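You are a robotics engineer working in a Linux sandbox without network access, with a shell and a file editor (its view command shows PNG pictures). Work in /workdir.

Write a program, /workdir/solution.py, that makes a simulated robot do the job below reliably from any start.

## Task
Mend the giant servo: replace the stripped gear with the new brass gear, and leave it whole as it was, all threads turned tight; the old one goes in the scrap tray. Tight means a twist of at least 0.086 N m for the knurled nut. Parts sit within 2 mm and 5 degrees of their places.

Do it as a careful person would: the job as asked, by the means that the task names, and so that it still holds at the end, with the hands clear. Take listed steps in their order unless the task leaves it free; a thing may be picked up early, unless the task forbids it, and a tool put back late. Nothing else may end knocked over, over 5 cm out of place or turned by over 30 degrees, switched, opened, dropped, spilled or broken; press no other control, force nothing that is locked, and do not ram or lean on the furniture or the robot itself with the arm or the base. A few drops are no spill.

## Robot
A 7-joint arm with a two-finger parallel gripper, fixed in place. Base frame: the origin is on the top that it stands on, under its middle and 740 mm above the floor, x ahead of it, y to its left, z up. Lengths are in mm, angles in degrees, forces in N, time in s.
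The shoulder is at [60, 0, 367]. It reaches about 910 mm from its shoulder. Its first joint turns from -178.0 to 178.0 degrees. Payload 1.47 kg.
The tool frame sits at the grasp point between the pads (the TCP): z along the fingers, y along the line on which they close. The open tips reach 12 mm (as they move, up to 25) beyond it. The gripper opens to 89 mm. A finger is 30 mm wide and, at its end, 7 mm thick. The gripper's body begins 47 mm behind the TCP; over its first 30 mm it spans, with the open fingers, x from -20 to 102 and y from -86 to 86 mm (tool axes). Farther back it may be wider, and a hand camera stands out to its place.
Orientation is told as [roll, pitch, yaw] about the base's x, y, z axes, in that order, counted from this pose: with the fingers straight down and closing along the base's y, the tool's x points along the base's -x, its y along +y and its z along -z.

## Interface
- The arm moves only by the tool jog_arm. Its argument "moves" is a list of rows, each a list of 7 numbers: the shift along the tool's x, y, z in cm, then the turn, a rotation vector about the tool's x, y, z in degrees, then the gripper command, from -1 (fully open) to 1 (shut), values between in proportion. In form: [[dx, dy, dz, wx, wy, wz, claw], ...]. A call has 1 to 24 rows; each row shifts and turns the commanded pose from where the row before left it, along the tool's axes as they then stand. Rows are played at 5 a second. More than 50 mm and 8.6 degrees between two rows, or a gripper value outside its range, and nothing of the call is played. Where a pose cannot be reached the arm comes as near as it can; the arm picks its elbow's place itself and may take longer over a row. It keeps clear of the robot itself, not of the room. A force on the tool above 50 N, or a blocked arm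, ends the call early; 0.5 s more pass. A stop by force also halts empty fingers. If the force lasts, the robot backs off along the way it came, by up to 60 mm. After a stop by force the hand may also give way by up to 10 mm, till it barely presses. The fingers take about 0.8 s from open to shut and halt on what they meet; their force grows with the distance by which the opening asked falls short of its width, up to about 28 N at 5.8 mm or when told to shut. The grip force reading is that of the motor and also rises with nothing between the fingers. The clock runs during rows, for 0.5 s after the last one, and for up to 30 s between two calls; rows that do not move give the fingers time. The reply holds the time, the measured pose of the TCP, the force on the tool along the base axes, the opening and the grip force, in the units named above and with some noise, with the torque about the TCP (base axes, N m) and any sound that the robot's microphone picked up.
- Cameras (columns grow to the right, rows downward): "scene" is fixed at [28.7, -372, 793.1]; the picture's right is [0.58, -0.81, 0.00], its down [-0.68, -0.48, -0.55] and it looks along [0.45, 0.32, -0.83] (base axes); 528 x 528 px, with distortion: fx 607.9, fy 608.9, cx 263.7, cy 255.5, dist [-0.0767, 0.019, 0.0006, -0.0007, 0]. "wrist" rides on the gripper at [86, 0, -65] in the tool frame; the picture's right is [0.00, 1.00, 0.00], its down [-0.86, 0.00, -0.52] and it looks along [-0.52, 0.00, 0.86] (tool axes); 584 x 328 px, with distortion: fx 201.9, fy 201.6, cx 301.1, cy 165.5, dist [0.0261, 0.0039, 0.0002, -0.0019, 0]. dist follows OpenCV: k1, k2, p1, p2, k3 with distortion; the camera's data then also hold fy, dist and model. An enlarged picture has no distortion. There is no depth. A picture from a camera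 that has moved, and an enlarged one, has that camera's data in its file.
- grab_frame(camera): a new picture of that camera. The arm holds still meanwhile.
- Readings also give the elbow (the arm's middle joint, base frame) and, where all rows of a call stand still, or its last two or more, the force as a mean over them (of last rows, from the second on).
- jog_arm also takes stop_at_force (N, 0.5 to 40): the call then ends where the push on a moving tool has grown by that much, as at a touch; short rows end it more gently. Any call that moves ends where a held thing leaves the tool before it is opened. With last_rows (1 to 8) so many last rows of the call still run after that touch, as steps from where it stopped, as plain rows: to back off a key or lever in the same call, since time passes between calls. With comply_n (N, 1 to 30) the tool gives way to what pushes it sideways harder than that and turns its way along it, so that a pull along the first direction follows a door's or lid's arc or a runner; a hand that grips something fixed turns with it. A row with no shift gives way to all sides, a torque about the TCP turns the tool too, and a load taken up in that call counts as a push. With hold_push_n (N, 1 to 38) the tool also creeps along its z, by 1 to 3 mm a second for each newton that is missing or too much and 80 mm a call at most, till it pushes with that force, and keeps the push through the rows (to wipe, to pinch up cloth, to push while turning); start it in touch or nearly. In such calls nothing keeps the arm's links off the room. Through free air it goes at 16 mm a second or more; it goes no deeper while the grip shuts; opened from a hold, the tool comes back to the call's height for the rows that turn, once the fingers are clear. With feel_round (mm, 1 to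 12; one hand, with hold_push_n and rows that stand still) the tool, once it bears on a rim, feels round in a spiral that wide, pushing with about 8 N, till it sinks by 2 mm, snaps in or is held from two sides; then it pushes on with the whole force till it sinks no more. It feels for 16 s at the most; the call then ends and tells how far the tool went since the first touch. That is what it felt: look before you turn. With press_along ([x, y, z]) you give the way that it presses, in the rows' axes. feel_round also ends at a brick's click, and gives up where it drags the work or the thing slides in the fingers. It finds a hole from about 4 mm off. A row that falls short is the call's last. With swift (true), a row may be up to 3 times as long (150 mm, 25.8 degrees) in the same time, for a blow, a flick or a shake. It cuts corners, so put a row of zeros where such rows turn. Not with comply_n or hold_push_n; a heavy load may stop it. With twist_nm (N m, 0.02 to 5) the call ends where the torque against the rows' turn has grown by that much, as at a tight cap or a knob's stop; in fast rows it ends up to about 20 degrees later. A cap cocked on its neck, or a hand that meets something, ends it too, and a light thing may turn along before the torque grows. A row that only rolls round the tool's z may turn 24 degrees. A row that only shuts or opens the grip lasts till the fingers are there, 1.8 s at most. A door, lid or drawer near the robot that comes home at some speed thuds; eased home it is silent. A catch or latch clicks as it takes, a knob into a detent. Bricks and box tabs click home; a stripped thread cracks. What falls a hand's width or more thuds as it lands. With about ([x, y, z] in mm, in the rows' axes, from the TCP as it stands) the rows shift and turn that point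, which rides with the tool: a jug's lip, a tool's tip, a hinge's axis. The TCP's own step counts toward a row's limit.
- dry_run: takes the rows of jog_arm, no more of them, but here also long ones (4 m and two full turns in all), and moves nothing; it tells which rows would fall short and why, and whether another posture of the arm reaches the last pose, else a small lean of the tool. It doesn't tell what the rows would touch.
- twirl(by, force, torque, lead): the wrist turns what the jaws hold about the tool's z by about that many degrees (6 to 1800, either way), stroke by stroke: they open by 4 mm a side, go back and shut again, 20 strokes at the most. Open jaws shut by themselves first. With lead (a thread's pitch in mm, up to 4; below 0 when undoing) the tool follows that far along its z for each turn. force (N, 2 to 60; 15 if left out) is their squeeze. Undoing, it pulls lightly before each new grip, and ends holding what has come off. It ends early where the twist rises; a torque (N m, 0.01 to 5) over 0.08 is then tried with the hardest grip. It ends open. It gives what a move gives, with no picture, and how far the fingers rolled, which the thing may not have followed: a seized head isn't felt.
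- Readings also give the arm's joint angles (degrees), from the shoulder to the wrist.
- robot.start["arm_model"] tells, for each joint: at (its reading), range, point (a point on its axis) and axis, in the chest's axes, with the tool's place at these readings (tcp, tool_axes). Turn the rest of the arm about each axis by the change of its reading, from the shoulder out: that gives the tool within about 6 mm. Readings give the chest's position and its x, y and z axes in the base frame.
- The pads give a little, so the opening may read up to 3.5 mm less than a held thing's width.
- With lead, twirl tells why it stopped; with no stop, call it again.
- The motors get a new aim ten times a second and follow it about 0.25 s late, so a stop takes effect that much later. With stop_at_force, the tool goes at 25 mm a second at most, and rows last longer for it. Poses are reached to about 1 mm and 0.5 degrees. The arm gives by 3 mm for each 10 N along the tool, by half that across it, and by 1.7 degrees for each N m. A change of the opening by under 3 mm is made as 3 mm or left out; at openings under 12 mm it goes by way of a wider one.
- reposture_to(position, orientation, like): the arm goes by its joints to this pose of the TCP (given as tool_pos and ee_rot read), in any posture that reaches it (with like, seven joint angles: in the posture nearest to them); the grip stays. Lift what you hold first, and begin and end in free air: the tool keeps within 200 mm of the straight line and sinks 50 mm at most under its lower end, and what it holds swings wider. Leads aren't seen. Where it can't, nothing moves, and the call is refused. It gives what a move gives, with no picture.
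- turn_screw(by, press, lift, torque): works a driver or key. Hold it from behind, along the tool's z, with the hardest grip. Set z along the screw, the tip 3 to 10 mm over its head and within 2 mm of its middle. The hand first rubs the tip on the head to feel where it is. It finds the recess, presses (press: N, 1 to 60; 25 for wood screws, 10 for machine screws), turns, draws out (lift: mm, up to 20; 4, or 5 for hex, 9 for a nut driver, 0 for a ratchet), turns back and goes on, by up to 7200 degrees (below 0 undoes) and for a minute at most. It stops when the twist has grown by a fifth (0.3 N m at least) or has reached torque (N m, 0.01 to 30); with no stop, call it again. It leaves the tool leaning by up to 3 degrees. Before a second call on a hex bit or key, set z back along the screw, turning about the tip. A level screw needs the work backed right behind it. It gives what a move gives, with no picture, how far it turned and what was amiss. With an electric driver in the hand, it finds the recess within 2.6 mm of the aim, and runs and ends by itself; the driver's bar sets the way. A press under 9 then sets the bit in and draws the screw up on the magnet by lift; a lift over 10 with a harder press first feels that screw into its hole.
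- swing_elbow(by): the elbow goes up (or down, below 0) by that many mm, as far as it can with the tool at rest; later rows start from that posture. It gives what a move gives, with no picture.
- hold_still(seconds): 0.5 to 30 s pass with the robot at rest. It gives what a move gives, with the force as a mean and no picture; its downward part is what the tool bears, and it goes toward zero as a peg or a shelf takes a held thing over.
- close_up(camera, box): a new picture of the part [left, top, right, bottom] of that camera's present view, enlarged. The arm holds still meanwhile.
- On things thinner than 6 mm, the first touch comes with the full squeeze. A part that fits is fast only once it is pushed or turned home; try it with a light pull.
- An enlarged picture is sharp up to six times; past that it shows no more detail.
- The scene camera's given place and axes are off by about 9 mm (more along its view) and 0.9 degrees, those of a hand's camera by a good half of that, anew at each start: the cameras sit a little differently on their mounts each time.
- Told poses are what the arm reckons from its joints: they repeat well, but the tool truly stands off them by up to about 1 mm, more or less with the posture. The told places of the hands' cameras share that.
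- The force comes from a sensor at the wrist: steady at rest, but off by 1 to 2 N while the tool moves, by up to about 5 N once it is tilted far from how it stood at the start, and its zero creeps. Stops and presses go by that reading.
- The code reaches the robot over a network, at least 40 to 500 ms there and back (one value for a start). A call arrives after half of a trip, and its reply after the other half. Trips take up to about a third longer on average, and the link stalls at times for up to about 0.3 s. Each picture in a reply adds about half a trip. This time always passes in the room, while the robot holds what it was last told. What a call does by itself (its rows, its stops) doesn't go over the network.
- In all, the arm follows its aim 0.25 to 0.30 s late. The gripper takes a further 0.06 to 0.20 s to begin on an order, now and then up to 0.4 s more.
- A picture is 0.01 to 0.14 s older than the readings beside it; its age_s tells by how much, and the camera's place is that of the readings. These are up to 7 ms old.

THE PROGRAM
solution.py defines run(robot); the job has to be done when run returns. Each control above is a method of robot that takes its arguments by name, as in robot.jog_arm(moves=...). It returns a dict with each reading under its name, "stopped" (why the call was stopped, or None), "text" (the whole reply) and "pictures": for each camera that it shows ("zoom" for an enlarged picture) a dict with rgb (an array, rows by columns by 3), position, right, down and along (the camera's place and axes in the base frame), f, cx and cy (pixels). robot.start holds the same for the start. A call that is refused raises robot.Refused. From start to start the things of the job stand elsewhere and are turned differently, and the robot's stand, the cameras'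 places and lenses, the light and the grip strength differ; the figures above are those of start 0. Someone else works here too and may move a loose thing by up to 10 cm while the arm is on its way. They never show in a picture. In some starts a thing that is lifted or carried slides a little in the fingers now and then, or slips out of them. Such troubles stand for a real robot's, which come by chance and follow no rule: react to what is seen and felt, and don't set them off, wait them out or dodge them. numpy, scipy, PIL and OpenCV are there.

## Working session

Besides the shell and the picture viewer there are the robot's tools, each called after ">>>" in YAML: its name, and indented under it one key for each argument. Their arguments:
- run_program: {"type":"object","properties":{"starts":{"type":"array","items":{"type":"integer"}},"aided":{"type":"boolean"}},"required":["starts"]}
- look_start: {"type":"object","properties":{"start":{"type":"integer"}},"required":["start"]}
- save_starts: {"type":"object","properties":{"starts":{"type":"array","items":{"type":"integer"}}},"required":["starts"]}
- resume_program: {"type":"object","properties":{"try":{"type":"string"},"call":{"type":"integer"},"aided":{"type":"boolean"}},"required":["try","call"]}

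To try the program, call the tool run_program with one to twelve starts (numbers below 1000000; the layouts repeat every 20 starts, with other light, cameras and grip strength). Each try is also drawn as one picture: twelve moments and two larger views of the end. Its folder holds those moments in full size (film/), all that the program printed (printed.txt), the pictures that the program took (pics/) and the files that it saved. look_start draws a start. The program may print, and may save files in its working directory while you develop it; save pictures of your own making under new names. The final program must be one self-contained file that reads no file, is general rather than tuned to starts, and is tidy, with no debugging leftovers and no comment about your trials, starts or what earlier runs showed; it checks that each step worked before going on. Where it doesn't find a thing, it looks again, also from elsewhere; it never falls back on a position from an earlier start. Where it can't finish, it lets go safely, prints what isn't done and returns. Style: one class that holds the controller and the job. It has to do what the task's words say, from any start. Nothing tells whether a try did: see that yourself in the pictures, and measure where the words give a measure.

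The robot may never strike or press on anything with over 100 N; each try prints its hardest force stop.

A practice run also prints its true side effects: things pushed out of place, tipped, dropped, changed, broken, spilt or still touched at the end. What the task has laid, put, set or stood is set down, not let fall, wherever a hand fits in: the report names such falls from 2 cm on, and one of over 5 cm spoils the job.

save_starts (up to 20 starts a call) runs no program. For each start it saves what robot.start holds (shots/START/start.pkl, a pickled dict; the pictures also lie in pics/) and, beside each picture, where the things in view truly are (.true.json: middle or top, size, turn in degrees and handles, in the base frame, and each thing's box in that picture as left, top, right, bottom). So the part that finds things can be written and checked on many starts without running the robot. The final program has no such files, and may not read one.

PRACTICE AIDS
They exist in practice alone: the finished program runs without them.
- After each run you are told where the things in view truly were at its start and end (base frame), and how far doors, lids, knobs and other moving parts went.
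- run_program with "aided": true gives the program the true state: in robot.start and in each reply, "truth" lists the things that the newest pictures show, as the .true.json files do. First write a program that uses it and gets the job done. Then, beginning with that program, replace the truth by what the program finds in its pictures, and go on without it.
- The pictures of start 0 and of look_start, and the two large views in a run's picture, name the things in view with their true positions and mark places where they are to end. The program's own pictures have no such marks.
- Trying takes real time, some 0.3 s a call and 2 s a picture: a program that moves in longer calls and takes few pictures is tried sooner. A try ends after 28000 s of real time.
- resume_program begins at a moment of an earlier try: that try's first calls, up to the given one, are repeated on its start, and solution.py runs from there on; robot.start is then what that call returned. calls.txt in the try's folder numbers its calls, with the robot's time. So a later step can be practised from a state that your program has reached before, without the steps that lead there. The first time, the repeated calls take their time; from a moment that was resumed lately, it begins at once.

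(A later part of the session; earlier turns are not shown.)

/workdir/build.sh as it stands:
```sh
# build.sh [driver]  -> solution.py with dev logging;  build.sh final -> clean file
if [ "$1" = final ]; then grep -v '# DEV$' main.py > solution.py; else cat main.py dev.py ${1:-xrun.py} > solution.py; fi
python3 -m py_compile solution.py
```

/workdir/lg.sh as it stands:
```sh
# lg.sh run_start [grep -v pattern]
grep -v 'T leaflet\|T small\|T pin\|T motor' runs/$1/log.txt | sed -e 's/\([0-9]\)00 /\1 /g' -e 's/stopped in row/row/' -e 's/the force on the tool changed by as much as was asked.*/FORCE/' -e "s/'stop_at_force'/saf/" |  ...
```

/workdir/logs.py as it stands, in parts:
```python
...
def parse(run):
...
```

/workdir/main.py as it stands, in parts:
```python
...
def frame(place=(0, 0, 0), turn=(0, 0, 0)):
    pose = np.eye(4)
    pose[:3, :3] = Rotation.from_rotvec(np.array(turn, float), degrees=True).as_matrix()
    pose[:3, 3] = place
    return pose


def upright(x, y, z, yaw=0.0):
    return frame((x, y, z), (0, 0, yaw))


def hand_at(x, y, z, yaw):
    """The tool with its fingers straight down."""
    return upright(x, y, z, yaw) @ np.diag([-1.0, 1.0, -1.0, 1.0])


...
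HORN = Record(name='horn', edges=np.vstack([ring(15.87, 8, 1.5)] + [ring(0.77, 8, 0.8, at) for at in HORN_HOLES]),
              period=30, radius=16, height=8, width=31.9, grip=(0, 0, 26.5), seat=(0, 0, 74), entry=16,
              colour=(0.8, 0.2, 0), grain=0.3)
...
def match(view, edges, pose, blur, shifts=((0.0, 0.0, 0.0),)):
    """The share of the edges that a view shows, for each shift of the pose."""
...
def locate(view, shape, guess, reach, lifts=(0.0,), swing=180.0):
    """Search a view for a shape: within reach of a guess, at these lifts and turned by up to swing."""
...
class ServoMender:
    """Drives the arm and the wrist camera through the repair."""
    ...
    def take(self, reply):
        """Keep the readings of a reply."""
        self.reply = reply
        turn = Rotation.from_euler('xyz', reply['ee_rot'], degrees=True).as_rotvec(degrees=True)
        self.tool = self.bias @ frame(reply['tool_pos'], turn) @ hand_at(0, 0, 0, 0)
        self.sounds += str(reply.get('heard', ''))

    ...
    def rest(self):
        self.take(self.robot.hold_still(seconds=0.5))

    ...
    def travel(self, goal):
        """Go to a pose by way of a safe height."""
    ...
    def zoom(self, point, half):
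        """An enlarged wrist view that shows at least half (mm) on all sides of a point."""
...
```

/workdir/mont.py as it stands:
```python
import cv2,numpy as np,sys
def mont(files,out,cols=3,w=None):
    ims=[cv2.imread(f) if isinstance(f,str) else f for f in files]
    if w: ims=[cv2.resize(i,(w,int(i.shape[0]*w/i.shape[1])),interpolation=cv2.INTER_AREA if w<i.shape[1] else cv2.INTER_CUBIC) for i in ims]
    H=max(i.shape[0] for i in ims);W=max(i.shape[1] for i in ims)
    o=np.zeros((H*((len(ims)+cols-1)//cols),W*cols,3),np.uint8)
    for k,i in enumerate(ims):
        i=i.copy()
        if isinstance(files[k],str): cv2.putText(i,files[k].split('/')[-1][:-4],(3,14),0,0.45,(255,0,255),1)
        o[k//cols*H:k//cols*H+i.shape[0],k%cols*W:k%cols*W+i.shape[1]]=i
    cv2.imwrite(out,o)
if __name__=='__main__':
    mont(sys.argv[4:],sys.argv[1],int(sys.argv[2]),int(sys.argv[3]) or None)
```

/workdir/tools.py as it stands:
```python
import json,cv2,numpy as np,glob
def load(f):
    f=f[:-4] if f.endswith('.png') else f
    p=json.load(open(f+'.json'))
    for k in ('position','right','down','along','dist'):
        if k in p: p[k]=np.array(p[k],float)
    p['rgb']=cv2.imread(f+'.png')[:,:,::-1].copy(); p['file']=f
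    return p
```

```bash
cd /workdir && ls runs/022_start4; head -5 runs/022_start4/calls.txt | cut -c1-400; cat > t15.py <<'EOF'
import re,sys,numpy as np
np.set_printoptions(precision=1,suppress=True,linewidth=200)
for s in (1,2,4,5,6,8,11,13,14,18,19):
    part=None;tool=None;acc={};n=0;servo=None
    L=open(f'runs/022_start{s}/log.txt').read().split('\n')
    out=[]
    for l in L:
        if l.startswith('servo '): servo=[float(v) for v in re.findall(r'-?\d+\.\d+',l)[:4]]
        if l.startswith('=== pick'): part=l[9:]; n+=1; key=(n,part); held=None
        if l.startswith('in hand'): held=[float(v) for v in re.search(r'now \[(.*?)\]',l)[1].split(',')]
        if l.startswith('aim'): acc.setdefault(key,dict(d=[],j=[],f=0,a=[]))['a'].append(l[4:l.index(']')+1])
        if 'feel_round' in l: acc[key]['f']+=1
        m=re.match(r'\s+#(\d+) \S+ (jog|hol) \d+ (\{.*?\})? ?\[(.*?)\] \[(.*?)\].*gap (\S+) (\S+) J7 (\S+)',l)
        if m: tool=[float(v) for v in (m[4]+','+m[5]).split(',')]; force=float(m[7]); j7=float(m[8]); continue
        m=re.match(r'\s+T (.*?) \[(.*?)\] (\S+) (\S+)',l)
        if m and part and m[1].endswith(part) and force>20 and held and np.hypot(tool[0]-servo[0],tool[1]-servo[1])<30:
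            c=np.array([float(v) for v in m[2].split(',')])
            hx=held[0]+16*(part=='gear cover')*(1 if held[0]<0 else -1)
            y=np.radians(tool[5]); ex=-np.array([np.cos(y),np.sin(y)])
            a=acc.setdefault(key,dict(d=[],j=[],f=0,a=[])); a['d'].append(c[:2]-tool[:2]-hx*ex); a['j'].append(j7+tool[5])
    print(s,' | '.join(f"{k[1][:4]} {np.mean(a['d'],0)} sw{(np.mean(a['j'])%360):.0f} f{a['f']}" for k,a in acc.items() if a['d'] and a['a']))
EOF
python3 t15.py
```

```text
calls.txt
film
film.png
log.txt
pics
printed.txt
solution.py
1 1.4 s jog_arm
2 1.4 s close_up
3 7.5 s close_up
4 8.5 s jog_arm
5 8.5 s grab_frame
1 bras [ 0.6 -0.1] sw135 f6 | outp [-0.4  0.1] sw140 f1 | gear [-0.9 -0.1] sw327 f0 | horn [0.2 0. ] sw206 f1 | knur [ 0. -0.] sw359 f0
2 bras [0.6 0.1] sw208 f3 | outp [ 0.2 -0.2] sw209 f1 | gear [-0.9 -1.1] sw209 f1 | horn [0.4 0.3] sw212 f1 | knur [-0.1 -0.2] sw315 f0
4 bras [-0.1  0.8] sw117 f12 | bras [2.9 1.7] sw297 f12 | bras [3.1 2.8] sw254 f12 | bras [4.3 2.2] sw322 f12 | bras [1.5 1.1] sw232 f12
5 bras [0.  0.1] sw162 f2 | outp [-0.4  0.1] sw161 f1 | gear [-1.6 -0.1] sw166 f1 | horn [-0.3 -0.1] sw309 f1 | knur [-0.3 -0.1] sw56 f0
6 bras [ 0.5 -0.5] sw196 f1 | outp [-0.5 -0.9] sw194 f1 | gear [-2.4 -0.6] sw84 f1 | horn [ 0.2 -0.6] sw180 f1 | knur [ 0.2 -0.7] sw23 f0
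8 bras [ 0.6 -0.3] sw200 f2 | outp [-0.  -0.2] sw197 f1 | gear [-1.4 -0.1] sw280 f1 | horn [-0.  -0.3] sw201 f1 | knur [ 0.2 -0.2] sw1 f0
11 bras [1.  0.3] sw149 f7 | outp [-0.3  0. ] sw156 f0 | gear [-1.2  0. ] sw192 f1 | horn [0.6 0.2] sw163 f1 | knur [0. 0.] sw309 f0
13 bras [ 0.  -0.6] sw102 f1 | outp [-0.2  0.1] sw101 f1 | gear [-0.4  3.2] sw99 f0 | gear [-0.2  0. ] sw98 f1 | gear [-0.2  1.8] sw97 f1 | gear [-0.1 -0.4] sw95 f3 | gear [-0.2  2. ] sw93 f1 | gear [-0.1  1.6] sw92 f1
14 bras [ 0.5 -0.4] sw147 f0 | outp [0.1 0.4] sw146 f1 | gear [-1.3  1.4] sw144 f1 | horn [ 0.8 -1. ] sw140 f1 | knur [ 0.2 -0.1] sw56 f0
18 bras [ 0.2 -0. ] sw164 f11 | outp [-0.1  0.1] sw163 f2 | gear [-0.6 -0. ] sw276 f1 | horn [ 0.2 -0. ] sw163 f1
19 bras [ 0.4 -0.2] sw144 f7 | outp [-0.3 -0.3] sw112 f0 | gear [-1.4 -0. ] sw314 f0 | horn [-0.1  0. ] sw109 f1 | knur [0.2 0. ] sw327 f0
```

```bash
cd /workdir && cat > t16.py <<'EOF'
import re,sys,numpy as np
np.set_printoptions(precision=1,suppress=True,linewidth=200)
run=sys.argv[1]
import glob
res={}
for f in sorted(glob.glob(f'runs/{run}_start*/log.txt')):
    s=f.split('start')[1].split('/')[0]
    seq=[];part=None
    for l in open(f):
        if l.startswith('servo '): yaw=np.radians(float(re.findall(r'-?\d+\.\d+',l)[3])); R=np.array([[np.cos(yaw),np.sin(yaw)],[-np.sin(yaw),np.cos(yaw)]])
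        if l.startswith('=== pick'): part=l[9:].strip()
        if l.startswith('aim'): seq=[]; res.setdefault(part,[]).append((s,seq))
        if l.startswith(('aim','down')):
            v=np.array([float(x) for x in re.search(r'\[(.*?)\]',l)[1].split(',')]); v[:2]=R@v[:2]; seq.append(v)
for p,L in res.items():
    print(p)
    for s,seq in L:
        if s=='4' and p=='brass gear': continue
        print('  ',s,*seq[1:])
EOF
python3 t16.py 022
```

```text
brass gear
   1 [-0.2  0.2  2.3] [-0.7  0.7  1.7] [-0.8  0.8  1.5] [-0.9  1.   1.2]
   1 [-0.2  0.   2.1] [-0.9  0.4  1.6] [-1.   0.7  0.9]
   11 [ 0.  -0.7 17.7] [-1.2 -0.3  1.6] [-1.2 -0.8  1.9] [-1.3 -0.   1.6]
   11 [ 0.7 -0.3 17.9] [-0.5 -1.2  2.1] [-1.7 -0.8  1.4] [-2.2 -0.3  0.5]
   13 [0.2 0.1 1.6] [-1.1 -0.2  1. ]
   14 [-0.1 -0.1  0.1]
   18 [ 0.3 -0.4 17.7] [-0.2 -0.1  1.7] [-0.3  0.3  1.8] [-0.5  0.2  1.6]
   18 [ 0.1 -0.1  2.1] [-0.6 -0.2  1.4] [-0.7  0.1  1.5] [-0.5  0.2  1.4]
   18 [ 0.5  0.2 11.1] [ 0.2 -0.   2. ] [-0.5  0.2  1.5] [-1.3  0.2  0.9]
   19 [ 0.4 -0.1  1.9] [0.2 0.1 1.5] [-0.5 -0.   1.2] [-0.5 -0.   1.2]
   19 [-0.1 -0.4  1.9] [0.  0.2 1.6] [-0.8 -0.   1.2] [-1.3  0.1  0.9]
   2 [-0.3 -0.3  2. ] [-0.8  0.2  1.7] [-1.3 -0.2  1.7] [-1.8  0.   1.2]
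   5 [-0.1 -0.1  2.4] [-1.   0.2  1.5] [-1.2  0.5  1.2]
   6 [-0.  -0.2  1.8] [-1.3 -0.3  0.8]
   8 [-0.2 -0.1  2. ] [-0.8  0.1  1.7] [-1.4  0.5  1.1]
output gear
   1 [0.  0.4 4.9] [-0.2  0.1  0. ]
   11 [ 0.2 -0.3 -0.1]
   13 [ 0.  -0.7 31. ] [ 0.7 -0.1  0.1]
   14 [-0.1 -0.3 30.9] [0.4 0.1 0.2]
   18 [ 0.4  0.1 40.4] [ 0.4  0.1 31.1] [ 0.2  0.3 -0.1]
   19 [ 0.9  0.  -0. ]
   2 [ 0.4 -0.5 30.8] [ 0.   0.  -0.1]
   5 [ 0.  -0.1 30.8] [-0.6 -0.2 -0.4]
   6 [ 0.4  0.1 30.9] [ 0.6  0.2 -0.1]
   8 [ 0.2 -0.  31. ] [ 0.5  0.2 -0.1]
gear cover
   1 [-0.2  0.2  1.4]
   11 [0.1 0.3 5.7] [ 0.3 -0.9  1.5]
   13 [ 0.5 -0.1  3.2]
   13 [ 0.2  0.3 16.8] [-1.7 -0.6  1.4]
   13 [ 0.7  0.8 16.9] [-1.7  0.1  1.3]
   13 [ 0.3  0.1 16.9] [-0.7  1.6  9.9] [-2.  -1.6  3.8] [-2.  -0.8 -0.4]
   13 [-0.1  0.2 17. ] [-1.6  0.1  1.5]
   13 [0.3 0.3 4.3] [-0.9 -0.3  1.6]
   14 [-0.  -0.4  5.6] [ 0.6 -0.1  1.4]
   18 [1.4 0.3 5.2] [0.2 0.  1. ]
   19 [0.5 0.1 1.4]
   2 [ 0.2 -0.7  5.3] [ 1.2 -0.   1.7]
   5 [ 1.  -0.2  5.4] [0.9 0.  1. ]
   6 [0.3 0.1 5.8] [0.7 0.1 1.6]
   8 [-0.1 -0.9  5.6] [0.4 0.4 1.3]
horn
   1 [ 0.9 -0.   5.8] [0.  0.7 0. ]
   11 [ 0.8 -0.1  5.5] [-0.4 -0.7 -0.5]
   14 [-0.1 -0.   2.2] [-1.5 -0.1 -0.8]
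   18 [-0.  -0.1  6.1] [ 0.3  1.1 -0.1]
   19 [-0.  -0.8  5.9] [ 0.4 -0.4  0. ]
   2 [0.3 0.1 2.7] [-0.8  0.4 -0.3]
   5 [-0.2 -0.4  6. ] [-0.3  0.2  0.1]
   6 [ 0.  -0.1  5.9] [ 0.1 -1.2 -0.4]
   8 [ 0.5 -0.1  6. ] [0.5 0.6 0.1]
knurled nut
   1 [ 0.  -0.2  0.2]
   11 [-0.4 -0.2 -0.3]
   14 [-0.2 -0.1 -0. ]
   19 [-0.1 -0.  -0.1]
   2 [-0.3 -0.2  0. ]
   5 [ 0.  -0.   0.2]
   6 [ 0.1 -0.3  0.2]
   8 [-0.2  0.4  0. ]
```

```bash
cd /workdir && python3 t16.py 020 | head -28; python3 t16.py 019 | head -8; bash lg.sh 022_start6 200 | awk '/=== pick brass/{c++} c==1' | sed -n '/^aim/,/=== pick/p' | cut -c1-200;  bash lg.sh 022_start14 200 | awk '/=== pick brass/{c++} c==1' | sed -n '/^aim/,/=== pick/p' | head -9| cut -c1-200
```

```text
brass gear
   0 [ 0.4  0.3 18.4] [-1.8 -4.7 13.9] [-1.7 -3.4 13.9] [-3.3 -5.6 13.7]
   0 [-0.1  0.6 17.4] [-0.5  1.6  0.3]
   10 [-0.2  0.4 -0.1]
   10 [ 0.1  0.2 18.5] [ 0.2  1.  -0. ]
   11 [ 0.4 -0.5 18.1] [ 1.9 -0.9 -0.5]
   13 [-0.3 -0.7 18.7] [0.9 1.4 0. ]
   14 [ 0.2 -0.4 18.3] [ 0.2 -1.7 -0.1]
   17 [ 0.1 -0.2 18.5] [0.8 0.7 0. ]
   18 [-0.1 -0.1 18.7] [1.6 0.9 0. ]
   3 [ 0.5  0.1 18.4] [ 2.9  2.1 13.1] [ 6.5 -4.9 10.3] [ 8.  -4.4  9.1]
   3 [-0.6 -0.1 10.2] [-0.9 -0.2  0.9]
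   7 [-0.4  0.7 18.3] [-1.3 -0.8 -0.1]
output gear
   0 [-0.8  0.3 41. ] [0.4 1.4 0. ]
   10 [-0.2 -0.3 41.3] [ 0.4  0.3 31.3] [0.5 0.8 0. ]
   11 [ 0.1  0.2 40.9] [ 2.1 -1.  -0.2]
   13 [ 0.3 -1.  40.9] [ 1.3  1.  -0.3]
   14 [-0.4  0.6 40.6] [-0.  -1.7 -0.4]
   17 [-0.3  0.  41.1] [ 1.2  0.6 31. ] [ 1.3  0.9 -0. ]
   18 [ 0.2  0.3 40.9] [1.8 0.4 0.2]
   18 [ 0.4 -0.3 41.1] [ 2.1  0.9 -0.1]
   3 [-0.2 -0.4 40.8] [-1.9  0.1 -0.6]
   7 [ 1.1 -0.2 40.8] [-0.9 -0.9 -0.4]
gear cover
   0 [ 0.4 -0.2 11.4] [0.5 2.2 5.3] [0.2 1.7 1.2]
   10 [-0.3 -0.7  8.9] [0.3 0.7 2.8]
   11 [ 0.1  0.5 11.5] [3.  1.2 5.1] [ 2.2 -1.   2.8]
brass gear
   2 [-0.3 -0.5 18.6] [ 2.3 -1.  -0.1]
   5 [-0.2  0.1 18.5] [ 1.4 -1.  -0. ]
output gear
   5 [ 0.4  0.7 40.9] [ 1.4 -1.  -0.5]
gear cover
   5 [ 0.6 -0.6  2.9]
horn
aim [-0.15, 0.0, 21.3] yaw 0.093
    #181 317.1 jog 13 {saf: 3} [630.5, 48.8, 77.9] [-0.2, 0.1, 176.8] F [-1.0, -0.1, 0.6] Tz 0.010 gap 21.2 27.7 J7 19.4  row 13: FORCE
        T brass gear [631.0, 48.0, 59.0] 163.0 1
down [-0.05, -0.2, 1.8]
    #182 334.5 jog 8 {'hold_push_n': 5, 'feel_round': 2} [629.2, 48.7, 77.0] [-0.9, 2.8, 176.0] F [0.53, -0.7, 4.65] Tz 0.030 gap 21.2 27.4 J7 20.2 {'the tool went since the first touch': [-1.4, 0.0, 
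        T brass gear [631.0, 48.0, 58.0] 162.0 2
    #183 335.8 jog 2 {saf: 5} [629.2, 48.7, 76.9] [-0.7, 2.9, 176.9] F [-0.1, 0.1, 1.2] Tz 0.0 gap 21.2 28.1 J7 19.5  row 2: FORCE
        T brass gear [631.0, 48.0, 58.0] 163.0 1
down [-1.35, -0.3, 0.8]
    #184 337.5 jog 1  [629.1, 48.7, 76.8] [-0.7, 2.9, 176.9] F [-0.38, 0.21, 0.46] Tz 0.010 gap 32.0 0.0 J7 19.5   
        T brass gear [631.0, 48.0, 57.0] 163.0 0
    #185 338.6 jog 2  [628.6, 49.0, 123.3] [-0.7, 2.9, 176.9] F [-0.7, 0.1, 0.3] Tz 0.010 gap 32.0 0.1 J7 18.0   
    #186 close_up wrist real 437 
on servo brass gear [630.13 48.85 48.40 | 11.3 t0.0] 0.785 rel [-0.25 0.37 -0.60 | -1.0 t0.0]
=== pick output gear
aim [-0.26, 0.73, 42.2] yaw 0.308
    #212 377.0 jog 24 {saf: 3} [614.7, 49.0, 107.7] [0.4, -0.6, -178.4] F [0.1, 0.1, -0.1] Tz 0.010 gap 24.8 28.0 J7 12.6  row 8: FORCE
        T output gear [614.0, 48.0, 95.0] -9.0 1
down [0.44, 0.13, 30.9]
    #213 394.7 jog 8 {'hold_push_n': 5, 'feel_round': 2} [614.8, 48.9, 76.7] [0.3, -1.0, -178.8] F [1.35, -1.39, 3.94] Tz 0.0 gap 24.8 27.8 J7 13.1 {'the tool went since the first touch': [0.3, 0.1, -
        T output gear [614.0, 48.0, 65.0] -8.0 0
    #214 395.9 jog 2 {saf: 5} [614.9, 49.1, 76.7] [0.3, -1.0, -178.8] F [-1.9, -0.6, 4.8] Tz 0.010 gap 24.8 28.1 J7 13.1   
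down [0.64, 0.23, -0.1]
    #215 397.5 jog 1  [614.7, 49.1, 76.6] [0.3, -1.0, -178.8] F [-0.09, 0.1, 0.33] Tz 0.010 gap 36.4 0.0 J7 13.1   
    #216 398.8 jog 2  [614.0, 49.1, 120.8] [0.3, -1.0, -178.8] F [-0.6, -0.1, 0.1] Tz 0.010 gap 36.4 0.1 J7 11.9   
    #217 close_up wrist real 498 
on servo output gear [613.77 48.41 49.60 | -4.6 t0.0] 0.726 rel [0.40 -0.24 0.60 | -9.3 t0.0]
=== pick gear cover
aim [-0.02, -0.47, 23.2] yaw -0.253
    #243 447.1 jog 14 {saf: 3} [629.8, 49.0, 80.1] [0.3, 0.1, 179.6] F [-0.5, -0.3, 0.6] Tz 0.010 gap 32.8 27.9 J7 12.9  row 12: FORCE
        T gear cover [629.0, 48.0, 65.0] 0.0 0
down [0.28, 0.13, 5.8]
    #244 463.4 jog 8 {'hold_push_n': 5, 'feel_round': 2} [630.0, 48.9, 75.9] [0.5, 0.5, -179.1] F [-0.75, -0.66, 4.88] Tz 0.0 gap 33.1 27.9 J7 12.0 {'the tool went since the first touch': [0.2, 0.0, -
        T gear cover [630.0, 48.0, 61.0] 1.0 1
    #245 464.8 jog 2 {saf: 5} [630.2, 49.0, 75.9] [0.6, 0.5, -179.1] F [-0.5, -0.1, 1.1] Tz 0.0 gap 33.1 27.7 J7 12.0  row 2: FORCE
down [0.68, 0.13, 1.6]
    #246 466.3 jog 1  [630.2, 49.0, 75.8] [0.6, 0.5, -179.1] F [-0.31, 0.04, 0.17] Tz 0.010 gap 45.2 0.0 J7 12.0   
        T gear cover [630.0, 48.0, 61.0] 0.0 0
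    #247 467.5 jog 2  [629.5, 49.3, 122.2] [0.6, 0.5, -179.1] F [-0.4, 0.5, -0.1] Tz 0.010 gap 45.2 0.1 J7 11.1   
    #248 close_up wrist real 591 
        T output gear [614.0, 48.0, 65.0] -6.0 0
on servo gear cover [613.25 48.44 47.00 | 0.4 t0.0] 0.668 rel [-0.10 -0.19 1.00 | 0.7 t0.0]
    #249 468.9 jog 1  [639.1, 49.3, 125.7] [-0.1, 0.2, 179.6] F [-0.4, 0.3, 0.3] Tz 0.010 gap 0.0 23.2 J7 11.2   
    #250 470.7 jog 5 {saf: 4} [637.7, 48.4, 102.8] [0.1, -0.2, 179.8] F [-0.5, 0.1, 0.5] Tz 0.020 gap 0.0 23.0 J7 11.4   
    #251 474.7 jog 15 {saf: 22} [639.1, 48.4, 95.7] [0.0, -0.4, 179.8] F [-8.5, -0.2, 19.2] Tz -0.040 gap 0.0 21.9 J7 11.4   
        T output gear [614.0, 48.0, 65.0] -7.0 0
        T gear cover [631.0, 48.0, 60.0] 0.0 1
    #252 475.9 jog 1  [637.5, 48.4, 112.2] [0.0, -0.2, 179.8] F [-0.5, -0.1, 0.1] Tz 0.010 gap 0.0 22.7 J7 11.1   
        T gear cover [630.0, 48.0, 61.0] 0.0 0
    #253 476.9 jog 1  [643.3, 49.2, 124.8] [0.0, -0.1, 179.9] F [-0.4, 0.1, 0.0] Tz -0.010 gap 0.0 22.3 J7 10.9   
    #254 478.6 jog 5 {saf: 4} [644.7, 48.6, 103.4] [0.0, 0.0, 179.8] F [-0.9, 0.2, 0.1] Tz 0.020 gap 0.0 22.8 J7 11.1   
    #255 482.6 jog 16 {saf: 30} [645.5, 48.9, 95.2] [0.1, -0.1, 179.8] F [-10.6, -1.4, 20.5] Tz 0.030 gap 0.0 22.6 J7 11.2 {'heard': 'snap'}  
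        T output gear [614.0, 48.0, 65.0] -8.0 0
        T gear cover [630.0, 48.0, 60.0] 0.0 0
    #256 483.8 jog 1  [644.6, 48.3, 112.0] [0.0, 0.1, 179.8] F [0.0, 0.4, 0.4] Tz 0.020 gap 0.0 22.6 J7 10.9   
=== pick horn
aim [-0.06, 0.12, 17.8] yaw -0.121
    #281 517.2 jog 12 {saf: 3} [614.2, 49.8, 106.7] [-0.2, 0.1, 66.1] F [-0.5, -0.1, 1.0] Tz 0.020 gap 31.6 27.3 J7 113.0  row 9: FORCE
        T round servo horn [614.0, 49.0, 84.0] 0.0 0
down [0.04, -0.08, 5.9]
    #282 522.9 jog 8 {'hold_push_n': 5, 'feel_round': 2} [613.9, 48.6, 100.4] [-0.1, 0.1, 66.1] F [-1.09, 0.36, 4.57] Tz 0.010 gap 31.6 27.8 J7 112.7 {'the tool went since the first touch': [-0.7, -1.
        T output gear [614.0, 48.0, 65.0] 2.0 0
        T round servo horn [614.0, 47.0, 78.0] 0.0 0
    #283 523.9 jog 1 {saf: 5} [614.3, 48.7, 100.4] [-0.1, 0.1, 66.1] F [-2.1, 0.3, 4.5] Tz 0.0 gap 31.6 28.1 J7 112.7   
        T output gear [614.0, 48.0, 65.0] 2.0 1
down [0.14, -1.18, -0.4]
    #284 525.7 jog 1  [614.1, 48.6, 100.3] [-0.1, 0.1, 66.1] F [-0.19, 0.19, 0.28] Tz 0.010 gap 43.6 0.1 J7 112.7   
        T output gear [614.0, 48.0, 65.0] 2.0 0
    #285 526.7 jog 1  [613.8, 48.7, 121.8] [-0.1, 0.1, 66.1] F [-0.2, -0.2, -0.1] Tz 0.010 gap 43.6 0.1 J7 113.0   
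    #286 close_up wrist real 653 
on servo horn [613.34 47.93 73.80 | -0.4 t0.0] 0.890 rel [-0.01 -0.70 -0.20 | -0.3 t0.0]
=== pick knurled nut
aim [0.21, 0.01, 5.9] yaw 0.061
    #308 556.7 jog 5 {saf: 3} [613.8, 48.8, 113.7] [0.3, -0.1, 179.8] F [-0.4, 0.5, 0.4] Tz 0.010 gap 16.0 27.7 J7 5.9  row 5: FORCE
        T knurled nut [614.0, 48.0, 92.0] 180.0 0
down [0.11, -0.29, 0.2]
    #309 559.1 jog 8 {'twist_nm': 0.07} [614.2, 48.9, 113.3] [0.0, 0.3, 35.6] F [0.4, 0.0, -2.2] Tz 0.0 gap 16.0 27.9 J7 132.9   
        T knurled nut [614.0, 48.0, 91.0] 35.0 0
    #310 560.5 jog 1  [614.3, 48.9, 113.4] [0.0, 0.3, 35.7] F [-0.55, -0.14, -0.59] Tz 0.020 gap 24.1 0.0 J7 132.9   
        T knurled nut [614.0, 48.0, 91.0] 36.0 0
    #311 563.9 jog 13  [614.3, 48.9, 114.0] [-0.6, 0.0, -41.3] F [-0.2, 0.1, 0.8] Tz 0.010 gap 24.1 0.1 J7 -116.8   
    #312 564.9 jog 1  [613.6, 48.9, 112.2] [0.1, 0.1, -41.6] F [-0.3, 0.5, 0.3] Tz 0.010 gap 24.1 0.0 J7 -116.9   
    #313 566.3 jog 1  [613.9, 48.9, 112.3] [0.1, 0.1, -41.6] F [-0.12, 0.29, 0.36] Tz 0.030 gap 15.6 28.0 J7 -116.9   
        T knurled nut [614.0, 48.0, 91.0] 35.0 0
    #314 571.1 jog 14 {'twist_nm': 0.07} [613.8, 48.8, 111.7] [0.0, 0.0, 51.4] F [-1.3, -1.7, 0.2] Tz 0.030 gap 15.6 27.9 J7 118.4   
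        T knurled nut [614.0, 48.0, 91.0] 126.0 0
    #315 572.5 jog 1  [613.9, 49.5, 113.3] [-0.1, -0.2, 51.6] F [-0.82, -0.79, -0.61] Tz 0.010 gap 24.4 0.1 J7 118.2   
    #316 575.8 jog 12  [613.1, 49.5, 112.9] [0.3, -0.1, -40.0] F [-0.7, 0.2, -0.2] Tz 0.010 gap 24.4 0.1 J7 -118.1   
    #317 576.9 jog 1  [614.6, 49.1, 112.1] [0.0, 0.1, -40.3] F [-0.6, 0.4, -0.1] Tz 0.020 gap 24.4 0.0 J7 -117.9   
    #318 578.2 jog 1  [614.2, 48.6, 112.2] [-0.1, 0.1, -40.3] F [-1.34, -0.33, 0.14] Tz 0.020 gap 15.6 27.7 J7 -117.9   
    #319 582.7 jog 14 {'twist_nm': 0.07} [613.9, 48.9, 111.5] [0.2, 0.0, 52.0] F [0.8, -0.2, -2.2] Tz 0.020 gap 15.2 27.7 J7 117.8   
        T knurled nut [614.0, 48.0, 90.0] -144.0 0
    #320 584.7 jog 1  [614.4, 48.8, 112.0] [0.2, 0.0, 52.0] F [-0.23, 0.13, -1.04] Tz 0.020 gap 24.4 0.1 J7 117.8   
    #321 587.9 jog 12  [614.6, 48.1, 112.4] [-0.2, -0.1, -40.2] F [-0.4, -0.4, 0.1] Tz 0.010 gap 24.4 0.0 J7 -117.9   
    #322 588.9 jog 1  [614.0, 49.7, 111.3] [0.3, 0.1, -40.4] F [-0.2, 0.2, 0.2] Tz 0.010 gap 24.4 0.1 J7 -117.8   
    #323 590.3 jog 1  [613.3, 49.0, 110.9] [0.2, 0.2, -40.4] F [-1.61, -0.93, 0.64] Tz 0.010 gap 15.6 27.5 J7 -117.8   
        T knurled nut [614.0, 48.0, 90.0] -145.0 0
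    #324 593.9 jog 14 {'twist_nm': 0.07} [613.5, 48.5, 110.3] [0.2, -0.1, 51.4] F [-0.5, -2.2, 0.4] Tz 0.020 gap 15.2 27.9 J7 118.2   
        T knurled nut [614.0, 48.0, 90.0] -59.0 0
    #325 595.1 jog 1  [614.2, 49.6, 111.5] [0.2, -0.1, 52.0] F [-0.4, -0.69, -0.4] Tz 0.020 gap 24.1 0.0 J7 117.9   
    #326 598.3 jog 12  [614.1, 49.7, 111.3] [0.0, -0.1, -40.0] F [-0.8, 0.5, 0.2] Tz 0.010 gap 24.1 0.1 J7 -117.8   
    #327 599.3 jog 1  [613.6, 49.7, 111.4] [0.0, 0.0, -40.4] F [-0.8, 0.4, 0.1] Tz 0.010 gap 24.1 0.0 J7 -117.5   
    #328 600.5 jog 1  [613.5, 49.2, 111.6] [-0.2, 0.4, -40.3] F [-0.79, -0.1, 0.31] Tz 0.020 gap 14.8 28.1 J7 -118.0   
        T knurled nut [614.0, 48.0, 90.0] -61.0 0
    #329 604.5 jog 14 {'twist_nm': 0.07} [613.3, 47.9, 110.9] [0.2, -0.3, 51.5] F [0.2, -1.5, 0.3] Tz -0.010 gap 14.8 28.2 J7 118.0   
        T knurled nut [614.0, 48.0, 89.0] 30.0 0
    #330 605.7 jog 1  [613.6, 48.7, 111.8] [0.2, -0.3, 51.6] F [-0.5, -0.33, -0.39] Tz 0.010 gap 24.1 0.1 J7 118.0   
    #331 608.9 jog 12  [613.7, 49.2, 111.6] [0.3, 0.0, -40.3] F [-0.1, 0.3, 0.2] Tz 0.020 gap 24.1 0.1 J7 -117.8   
    #332 610.1 jog 1  [613.6, 49.1, 110.9] [-0.1, 0.2, -40.6] F [-0.5, 0.3, 0.0] Tz 0.020 gap 24.1 0.1 J7 -117.6   
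    #333 612.0 jog 1  [613.4, 49.1, 110.9] [-0.1, 0.2, -40.6] F [-0.8, 0.02, 0.19] Tz 0.0 gap 14.8 28.0 J7 -117.6   
        T knurled nut [614.0, 48.0, 89.0] 29.0 0
    #334 615.6 jog 14 {'twist_nm': 0.07} [613.4, 48.1, 110.1] [0.3, 0.3, 51.8] F [-1.4, -2.0, -0.2] Tz -0.010 gap 14.8 28.1 J7 118.1   
        T knurled nut [614.0, 48.0, 89.0] 120.0 0
    #335 616.8 jog 1  [614.2, 49.1, 110.9] [0.2, 0.2, 52.0] F [-0.71, -0.55, -0.56] Tz 0.010 gap 24.1 0.0 J7 118.0   
        T knurled nut [614.0, 48.0, 89.0] 121.0 0
    #336 620.0 jog 12  [614.2, 48.6, 111.0] [-0.4, 0.3, -39.8] F [-0.6, 0.2, -0.3] Tz 0.010 gap 24.1 0.1 J7 -118.2   
    #337 621.0 jog 1  [613.9, 49.4, 109.6] [0.2, 0.0, -40.0] F [-0.5, 0.0, -0.1] Tz 0.020 gap 24.1 0.0 J7 -118.0   
    #338 622.5 jog 1  [613.7, 48.8, 109.9] [0.1, 0.0, -40.0] F [-1.34, -0.5, 0.24] Tz 0.010 gap 14.8 28.1 J7 -117.9   
        T knurled nut [614.0, 48.0, 89.0] 119.0 0
    #339 627.3 jog 14 {'twist_nm': 0.07} [613.7, 48.7, 109.1] [-0.1, -0.1, 52.1] F [0.5, -2.5, 0.2] Tz 0.020 gap 14.8 28.1 J7 117.6   
        T knurled nut [614.0, 48.0, 88.0] -149.0 0
    #340 628.5 jog 1  [614.2, 49.6, 110.1] [-0.1, 0.0, 52.1] F [-0.35, -0.67, -0.33] Tz 0.010 gap 24.1 0.1 J7 117.8   
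    #341 631.7 jog 12  [614.1, 49.9, 109.7] [0.4, -0.2, -39.9] F [-0.5, 0.2, -0.4] Tz 0.0 gap 24.1 0.1 J7 -117.7   
    #342 632.7 jog 1  [613.0, 49.0, 110.2] [-0.2, 0.1, -40.2] F [-0.8, 0.5, 0.6] Tz 0.020 gap 24.1 0.0 J7 -117.6   
    #343 634.1 jog 1  [613.4, 49.1, 110.5] [-0.2, 0.0, -40.2] F [-0.38, 0.21, 0.42] Tz 0.030 gap 14.8 28.1 J7 -117.6   
        T knurled nut [614.0, 48.0, 88.0] -151.0 0
    #344 637.6 jog 14 {'twist_nm': 0.07} [613.4, 48.5, 109.9] [0.1, 0.1, 52.0] F [-1.3, -1.6, 0.6] Tz 0.0 gap 14.8 28.1 J7 117.8   
        T knurled nut [614.0, 48.0, 88.0] -59.0 0
    #345 639.0 jog 1  [613.4, 48.9, 110.2] [0.1, 0.2, 52.3] F [-0.87, -0.68, 0.17] Tz 0.010 gap 24.1 0.0 J7 117.7   
    #346 642.2 jog 12  [614.0, 48.8, 110.6] [0.1, 0.1, -39.6] F [-0.5, -0.6, 0.5] Tz 0.010 gap 24.1 0.1 J7 -118.4   
    #347 643.2 jog 1  [614.2, 49.0, 109.5] [-0.4, 0.0, -39.9] F [-0.5, 0.0, 0.2] Tz 0.020 gap 24.1 0.2 J7 -117.7   
    #348 644.6 jog 1  [613.2, 49.5, 109.0] [-0.4, 0.0, -39.8] F [-1.7, -0.24, 0.54] Tz 0.030 gap 14.8 27.5 J7 -117.7   
        T knurled nut [614.0, 48.0, 88.0] -61.0 0
    #349 647.3 jog 14 {'twist_nm': 0.07} [614.9, 49.0, 108.9] [0.1, 0.1, -163.0] F [-0.6, 0.1, 0.6] Tz 0.020 gap 14.8 28.1 J7 -9.5  row 8: the torque grew by the amount asked; the commanded pose is no
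        T knurled nut [614.0, 48.0, 87.0] 175.0 0
    #350 648.7 jog 1  [614.9, 49.0, 108.8] [0.1, 0.1, -162.9] F [-0.35, -0.17, 0.27] Tz 0.020 gap 24.1 0.2 J7 -9.6   
    #351 650.1 jog 3  [614.6, 49.7, 109.0] [0.2, 0.0, -102.3] F [-0.5, 0.2, 0.2] Tz 0.010 gap 24.1 0.1 J7 -62.6   
    #352 651.1 jog 1  [613.9, 48.2, 109.1] [0.2, 0.0, -102.6] F [-0.5, 0.3, -0.1] Tz 0.010 gap 24.1 0.0 J7 -62.5   
    #353 652.5 jog 1  [613.8, 48.3, 109.1] [-0.3, 0.1, -102.6] F [-0.93, 0.14, 0.32] Tz 0.010 gap 16.0 27.8 J7 -62.9   
    #354 653.6 jog 2  [613.6, 48.4, 109.1] [0.0, 0.1, -111.4] F [-0.6, 0.2, 0.1] Tz 0.0 gap 15.2 28.3 J7 -55.0   
    #355 655.6 jog 2  [613.5, 48.2, 109.0] [-0.1, 0.1, -120.4] F [-0.7, 0.2, 0.1] Tz 0.050 gap 14.8 28.1 J7 -47.1   
        T knurled nut [614.0, 48.0, 87.0] 171.0 0
    #356 656.8 jog 2  [613.5, 48.2, 109.1] [-0.3, 0.0, -129.5] F [-2.9, 0.9, -1.8] Tz 0.110 gap 14.8 28.1 J7 -39.3   
        T knurled nut [614.0, 48.0, 87.0] 163.0 0
    #357 658.0 jog 2  [613.5, 48.3, 109.2] [-0.2, -0.3, -138.4] F [-3.9, 0.6, -0.6] Tz 0.190 gap 14.8 28.4 J7 -31.2   
        T knurled nut [614.0, 48.0, 87.0] 156.0 0
    #358 659.2 jog 2  [613.5, 48.4, 109.2] [-0.1, -0.2, -147.0] F [-3.9, 0.8, -0.6] Tz 0.230 gap 15.2 28.2 J7 -23.6   
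        T round servo horn [614.0, 47.0, 78.0] -1.0 0
        T knurled nut [614.0, 48.0, 87.0] 148.0 0
    #359 660.4 jog 2  [613.7, 48.5, 109.2] [-0.2, -0.4, -156.2] F [-4.4, 0.5, -0.8] Tz 0.180 gap 15.2 27.5 J7 -15.7   
        T knurled nut [614.0, 48.0, 87.0] 141.0 0
    #360 661.6 jog 2  [614.6, 49.0, 109.2] [0.0, 0.1, -165.3] F [-0.9, 0.6, -1.7] Tz 0.170 gap 15.6 28.3 J7 -7.5   
        T knurled nut [614.0, 48.0, 87.0] 140.0 0
    #361 662.8 jog 2  [614.7, 48.8, 109.3] [-0.1, 0.1, -174.1] F [-0.7, 0.0, -0.6] Tz 0.120 gap 16.0 27.6 J7 0.1   
    #362 664.0 jog 2  [614.6, 48.8, 109.5] [0.1, -0.1, 176.6] F [0.3, 0.1, -1.1] Tz 0.080 gap 15.6 28.1 J7 8.5   
    #363 665.2 jog 2  [614.4, 48.7, 109.6] [0.1, -0.2, 167.5] F [-0.7, -0.2, -0.3] Tz 0.010 gap 15.2 27.6 J7 16.4   
    #364 666.4 jog 2  [614.3, 48.7, 109.7] [0.1, -0.2, 158.9] F [-0.2, -0.1, -0.9] Tz 0.240 gap 15.2 28.0 J7 23.8   
        T knurled nut [614.0, 48.0, 87.0] 139.0 0
    #365 667.6 jog 2  [614.2, 48.4, 109.6] [0.0, -0.3, 150.1] F [-0.8, -0.2, -0.4] Tz 0.220 gap 15.6 27.8 J7 31.5   
        T knurled nut [614.0, 48.0, 87.0] 138.0 0
    #366 668.8 jog 2  [614.0, 48.4, 109.8] [0.0, -0.3, 140.7] F [-0.9, 0.3, 0.1] Tz 0.130 gap 16.0 28.0 J7 39.6   
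        T knurled nut [614.0, 48.0, 87.0] 137.0 0
    #367 670.8 jog 2  [614.3, 48.2, 109.9] [0.1, -0.1, 131.5] F [0.2, -0.1, 0.3] Tz 0.060 gap 16.0 27.8 J7 47.8   
twists [-0.01, 0.04, 0.1, 0.18, 0.22, 0.17, 0.16, 0.11, 0.07, 0.0, 0.23, 0.21, 0.12, 0.05] 0.010
    #368 672.0 jog 1  [614.3, 48.4, 109.0] [0.1, -0.1, 131.5] F [-0.63, -0.09, 0.72] Tz 0.020 gap 26.8 0.0 J7 47.8   
    #369 673.2 jog 1  [614.0, 48.4, 127.9] [0.1, -0.1, 131.5] F [-0.3, 0.3, -0.3] Tz 0.020 gap 26.8 0.0 J7 48.2   
    #370 close_up wrist real 847 
on servo knurled nut [613.94 47.81 83.00 | -0.3 t0.0] 0.727 rel [0.59 -0.80 1.00 | -0.0 t0.0]
    #371 675.0 jog 3  [613.5, 48.6, 195.4] [0.1, -0.1, 131.6] F [-0.2, 0.1, -0.3] Tz 0.010 gap 26.8 0.1 J7 49.4   
aim [-0.22, 0.33, 21.5] yaw 0.077
    #180 298.1 jog 14 {saf: 3} [480.0, -411.8, 76.7] [0.4, -0.1, 135.7] F [-0.2, 0.5, 0.2] Tz 0.0 gap 21.2 27.7 J7 12.1  row 14: FORCE
        T brass gear [481.0, -412.0, 57.0] 86.0 1
down [-0.12, 0.03, 0.1]
    #181 299.4 jog 1  [480.0, -411.8, 76.6] [0.4, -0.1, 135.7] F [-0.09, 0.39, -0.17] Tz 0.0 gap 32.4 0.0 J7 12.1   
        T brass gear [480.0, -412.0, 57.0] 87.0 0
    #182 300.7 jog 2  [479.7, -412.0, 122.8] [0.4, -0.1, 135.7] F [-0.2, 0.2, -0.4] Tz -0.020 gap 32.4 0.0 J7 10.6   
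    #183 close_up wrist real 384 
on servo brass gear [480.91 -411.54 50.40 | -31.8 t0.0] 0.723 rel [0.72 -0.16 1.40 | 1.0 t0.0]
```

```bash
cd /workdir && python3 - <<'EOF'
from logs import *
L=parse('022_start4')
fs=[o['file'] for o in L if o['notes'] and any(k in o['notes'][0] for k in ('on servo stripped','on servo output','on servo gear'))]
print(fs)
import glob
w=sorted(glob.glob('runs/022_start4/pics/*wrist.png')); print(len(w), w[:3]); print([ (o['call'],o['file'][-12:]) for o in L if 170<o['call']<205])
EOF
ls runs/022_start4/pics | sed -n 150,170p; ls runs/022_start4/film
```

```text
['runs/022_start4/pics/138_zoom.png', 'runs/022_start4/pics/157_zoom.png', 'runs/022_start4/pics/175_zoom.png']
23 ['runs/022_start4/pics/000_wrist.png', 'runs/022_start4/pics/006_wrist.png', 'runs/022_start4/pics/008_wrist.png']
[(171, '202_zoom.png'), (177, '209_zoom.png'), (179, '211_zoom.png'), (201, '237_zoom.png')]
649_wrist.png
00_0s.png
01_38s.png
02_91s.png
03_130s.png
04_185s.png
05_291s.png
06_426s.png
07_686s.png
08_820s.png
09_971s.png
10_1223s.png
11_1368s.png
```

```bash
cd /workdir && ls runs/022_start4/pics | grep png | sed -n 18,44p | tr '\n' ' '; python3 mont.py my/m.png 2 800 runs/022_start4/pics/157_zoom.png runs/022_start4/pics/175_zoom.png runs/022_start4/pics/211_zoom.png runs/022_start4/pics/649_wrist.png
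```

```text
127_zoom.png 129_wrist.png 138_zoom.png 145_zoom.png 147_wrist.png 157_zoom.png 163_zoom.png 166_wrist.png 175_zoom.png 181_zoom.png 182_wrist.png 184_wrist.png 192_zoom.png 193_wrist.png 196_wrist.png 198_zoom.png 199_wrist.png 202_zoom.png 209_zoom.png 211_zoom.png 237_zoom.png 261_zoom.png 285_wrist.png 294_zoom.png 295_wrist.png 298_zoom.png 304_zoom.png 
```

View /workdir/my/m.png

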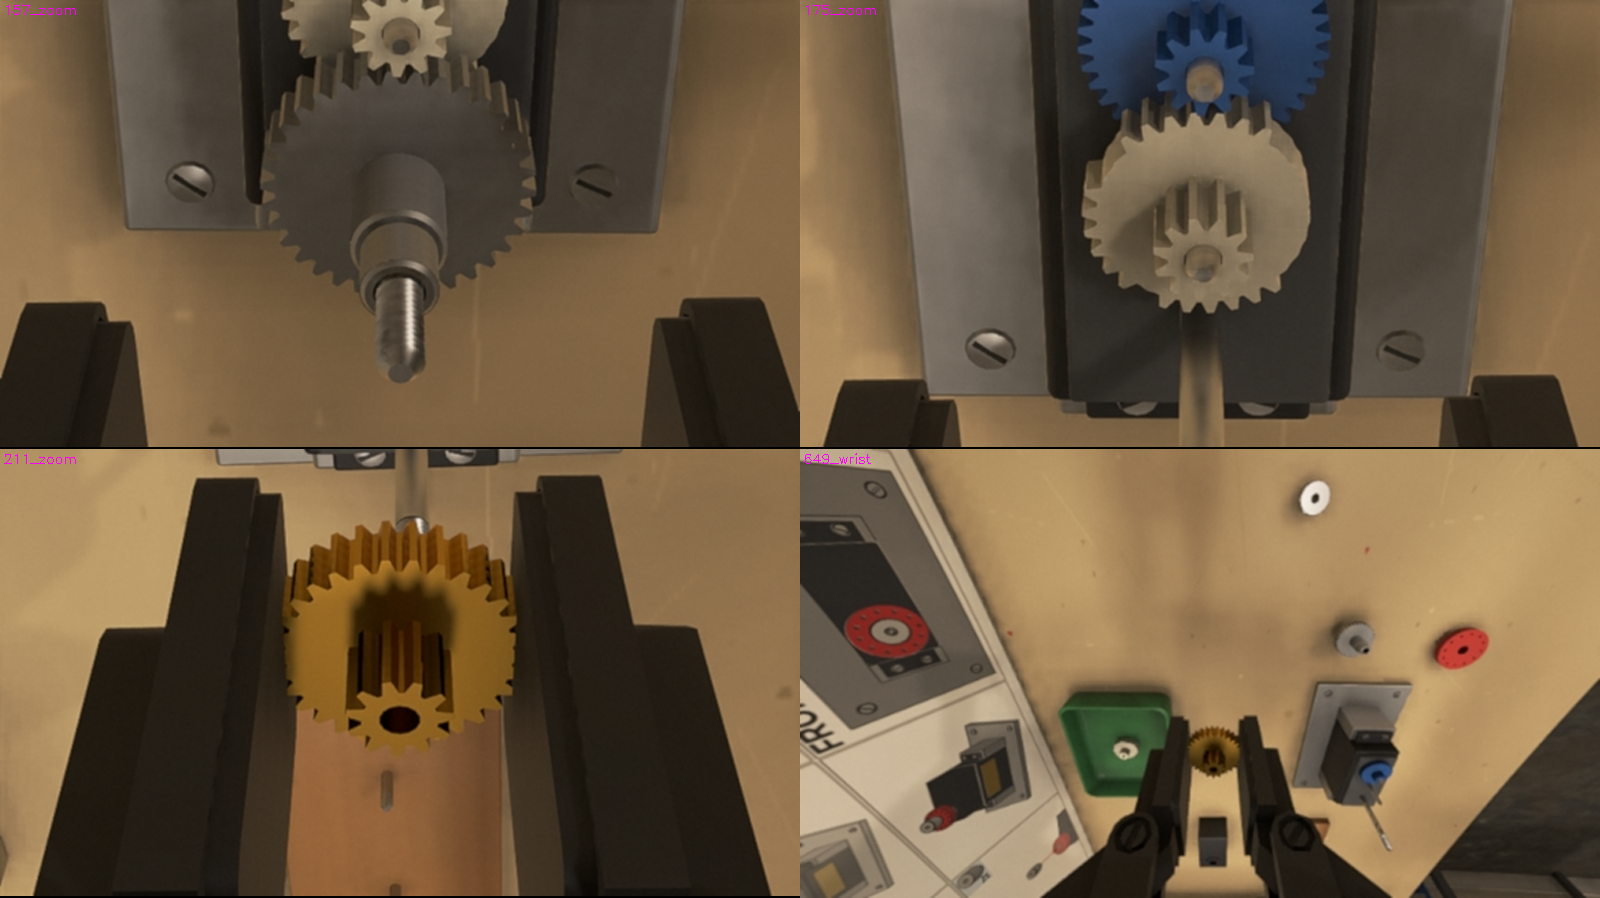

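```bash
cd /workdir && cat > e4.py <<'EOF'

def run(robot):
    m = ServoMender(robot)
    def horn():
        m.rest()
        v = m.zoom(np.array([414, -2, 82]), 24)
        p, s = locate(v, HORN, upright(414, -2, 74), 10, swing=4)
        return np.round(p[:2, 3], 2)
    def show(tag):
        h = horn()
        print(tag, m.reply['time'], m.reply['joint angles'], m.reply['elbow'][2], m.reply['tool_pos'], h)
    m.correction = frame((0.07, -1.02, 6.16), (-0.06, -0.2, 0.34))
    m.travel(hand_at(414, -2, 135, 180)); show('first')
    for roll, via in ((0, None), (100, None), (-100, None), (120, (430, 200)), (-120, (240, -80))):
        if via:
            m.travel(hand_at(*via, 135, 180)); m.roll(roll); m.travel(hand_at(414, -2, 135, 180)); show('back ')
        elif roll:
            m.roll(roll); show('roll ')
        m.take(robot.swing_elbow(by=200)); show('swing'); 
        if roll and not via:
            m.travel(hand_at(414, -2, 135, 180)); show('back ')
            m.take(robot.swing_elbow(by=200)); show('swing')
    print(m.reply['text'])
    m.take(robot.swing_elbow(by=-30)); show('down')
    m.take(robot.swing_elbow(by=-30)); show('down')
    m.take(robot.swing_elbow(by=200)); show('swing')
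EOF
bash build.sh e4.py
```

```text
(no output)
```

>>> run_program:
  starts: [4]
  aided: true

```text
start 4: the program ran to its end; ended at 62 s after 55 calls; force stops 0; side effects: none; picture: runs/023_start4/film.png
truly, at the start (base frame, mm): brass gear middle [234.0, -74.0, 8.0], turned 33.0 degrees; round servo horn middle [414.0, -2.0, 78.0], turned 0.0 degrees; gear cover middle [430.0, -2.0, 60.0], turned 0.0 degrees; knurled nut middle [414.0, -2.0, 87.0], turned 0.0 degrees; scrap tray top [430.0, 198.0, 4.0], turned 0.0 degrees; small battery light middle [730.0, 18.0, 50.0], turned 98.0 degrees; pin board middle [220.0, 8.0, 9.0], turned 0.0 degrees; scrap tray middle [430.0, 198.0, 13.0], turned 0.0 degrees
truly, at the end (base frame, mm): brass gear middle [234.0, -74.0, 8.0], turned 33.0 degrees; round servo horn middle [414.0, -2.0, 78.0], turned 0.0 degrees; gear cover middle [430.0, -2.0, 60.0], turned 0.0 degrees; knurled nut middle [414.0, -2.0, 87.0], turned 0.0 degrees; scrap tray top [430.0, 198.0, 4.0], turned 0.0 degrees; pin board middle [220.0, 8.0, 9.0], turned 0.0 degrees; scrap tray middle [430.0, 198.0, 13.0], turned 0.0 degrees; small battery light middle [730.0, 18.0, 50.0], turned 98.0 degrees; leaflet middle [431.0, 370.0, 133.0], turned 1.0 degrees
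first 6.2 [-100.4, -8.9, 103.3, 152.5, 19.3, 26.7, -14.3] 655.0 [413.8, -1.8, 135.4] [ 4.1343e+02 -3.3000e-01]
swing 8.4 [-100.4, -8.9, 103.3, 152.5, 19.3, 26.7, -14.3] 655.0 [413.9, -1.8, 135.4] [ 4.1343e+02 -3.2000e-01]
roll  11.3 [-91.7, -30.0, 97.5, 149.1, 51.7, 39.0, 62.4] 616.9 [414.1, -2.3, 134.7] [ 4.1444e+02 -1.9000e-01]
swing 13.8 [-98.0, -11.5, 101.6, 152.1, 24.6, 27.7, 81.8] 652.1 [413.3, -2.3, 135.0] [ 4.1465e+02 -1.2000e-01]
back  18.1 [-113.3, -4.9, 114.6, 152.5, 10.3, 26.0, -7.9] 657.1 [414.5, -2.0, 134.9] [ 4.1385e+02 -3.8000e-01]
swing 20.2 [-113.3, -4.9, 114.6, 152.5, 10.3, 26.0, -7.9] 657.1 [414.5, -2.0, 134.9] [ 4.1385e+02 -3.7000e-01]
roll  23.1 [-123.4, -3.2, 124.2, 152.7, 6.1, 25.6, -104.7] 658.0 [414.2, -1.7, 135.2] [414.82  -1.74]
swing 25.2 [-123.4, -3.2, 124.2, 152.7, 6.1, 25.6, -104.7] 658.0 [414.2, -1.7, 135.2] [414.8   -1.73]
back  29.5 [-116.0, -4.2, 117.1, 152.6, 9.0, 25.9, -6.7] 658.0 [414.4, -1.7, 135.2] [413.68  -0.56]
swing 31.7 [-116.0, -4.2, 117.1, 152.6, 9.0, 25.9, -6.7] 658.0 [414.4, -1.7, 135.2] [413.67  -0.56]
back  40.3 [-112.6, -4.9, 114.0, 152.7, 10.8, 25.5, -8.4] 657.0 [415.0, -2.2, 135.0] [413.77  -0.49]
swing 42.5 [-112.6, -4.9, 114.0, 152.7, 10.8, 25.5, -8.4] 657.0 [415.0, -2.2, 135.0] [413.79  -0.52]
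back  51.0 [-135.5, -3.2, 136.0, 152.4, 5.3, 25.9, -4.1] 658.1 [414.4, -1.8, 133.9] [413.68  -0.66]
swing 53.2 [-135.5, -3.2, 136.0, 152.4, 5.3, 25.9, -4.1] 657.0 [414.4, -1.8, 133.9] [413.65  -0.67]
time: 53.2
tool_pos: [414.4, -1.8, 133.9]
ee_rot: [-0.1, -0.5, 179.8]
wrist_force: [0.0, 0.2, 0.0]
mean force: [0.01, 0.17, -0.06]
wrist_torque: [-0.03, 0.0, 0.0]
finger_gap: 88.7
finger_force: 0.0
joint angles: [-135.5, -3.2, 136.0, 152.4, 5.3, 25.9, -4.1]
elbow: [124.1, 12.2, 657.0]
chest position: [-0.2, 0.2, 367.1]
chest axes: [[1.0, 0.0, 0.0], [0.0, 1.0, 0.0], [0.0, 0.0, 1.0]]
down 56.3 [-93.5, -24.6, 99.1, 149.6, 45.1, 35.3, -32.9] 630.0 [414.3, -1.8, 134.1] [ 4.1357e+02 -1.9000e-01]
down 58.6 [-91.3, -35.7, 97.0, 148.0, 57.0, 43.6, -41.0] 601.1 [414.1, -1.9, 133.9] [ 4.1344e+02 -1.6000e-01]
swing 61.4 [-105.7, -7.7, 108.1, 152.3, 16.4, 26.4, -12.2] 654.9 [414.1, -2.3, 133.9] [ 4.1367e+02 -2.8000e-01]
```

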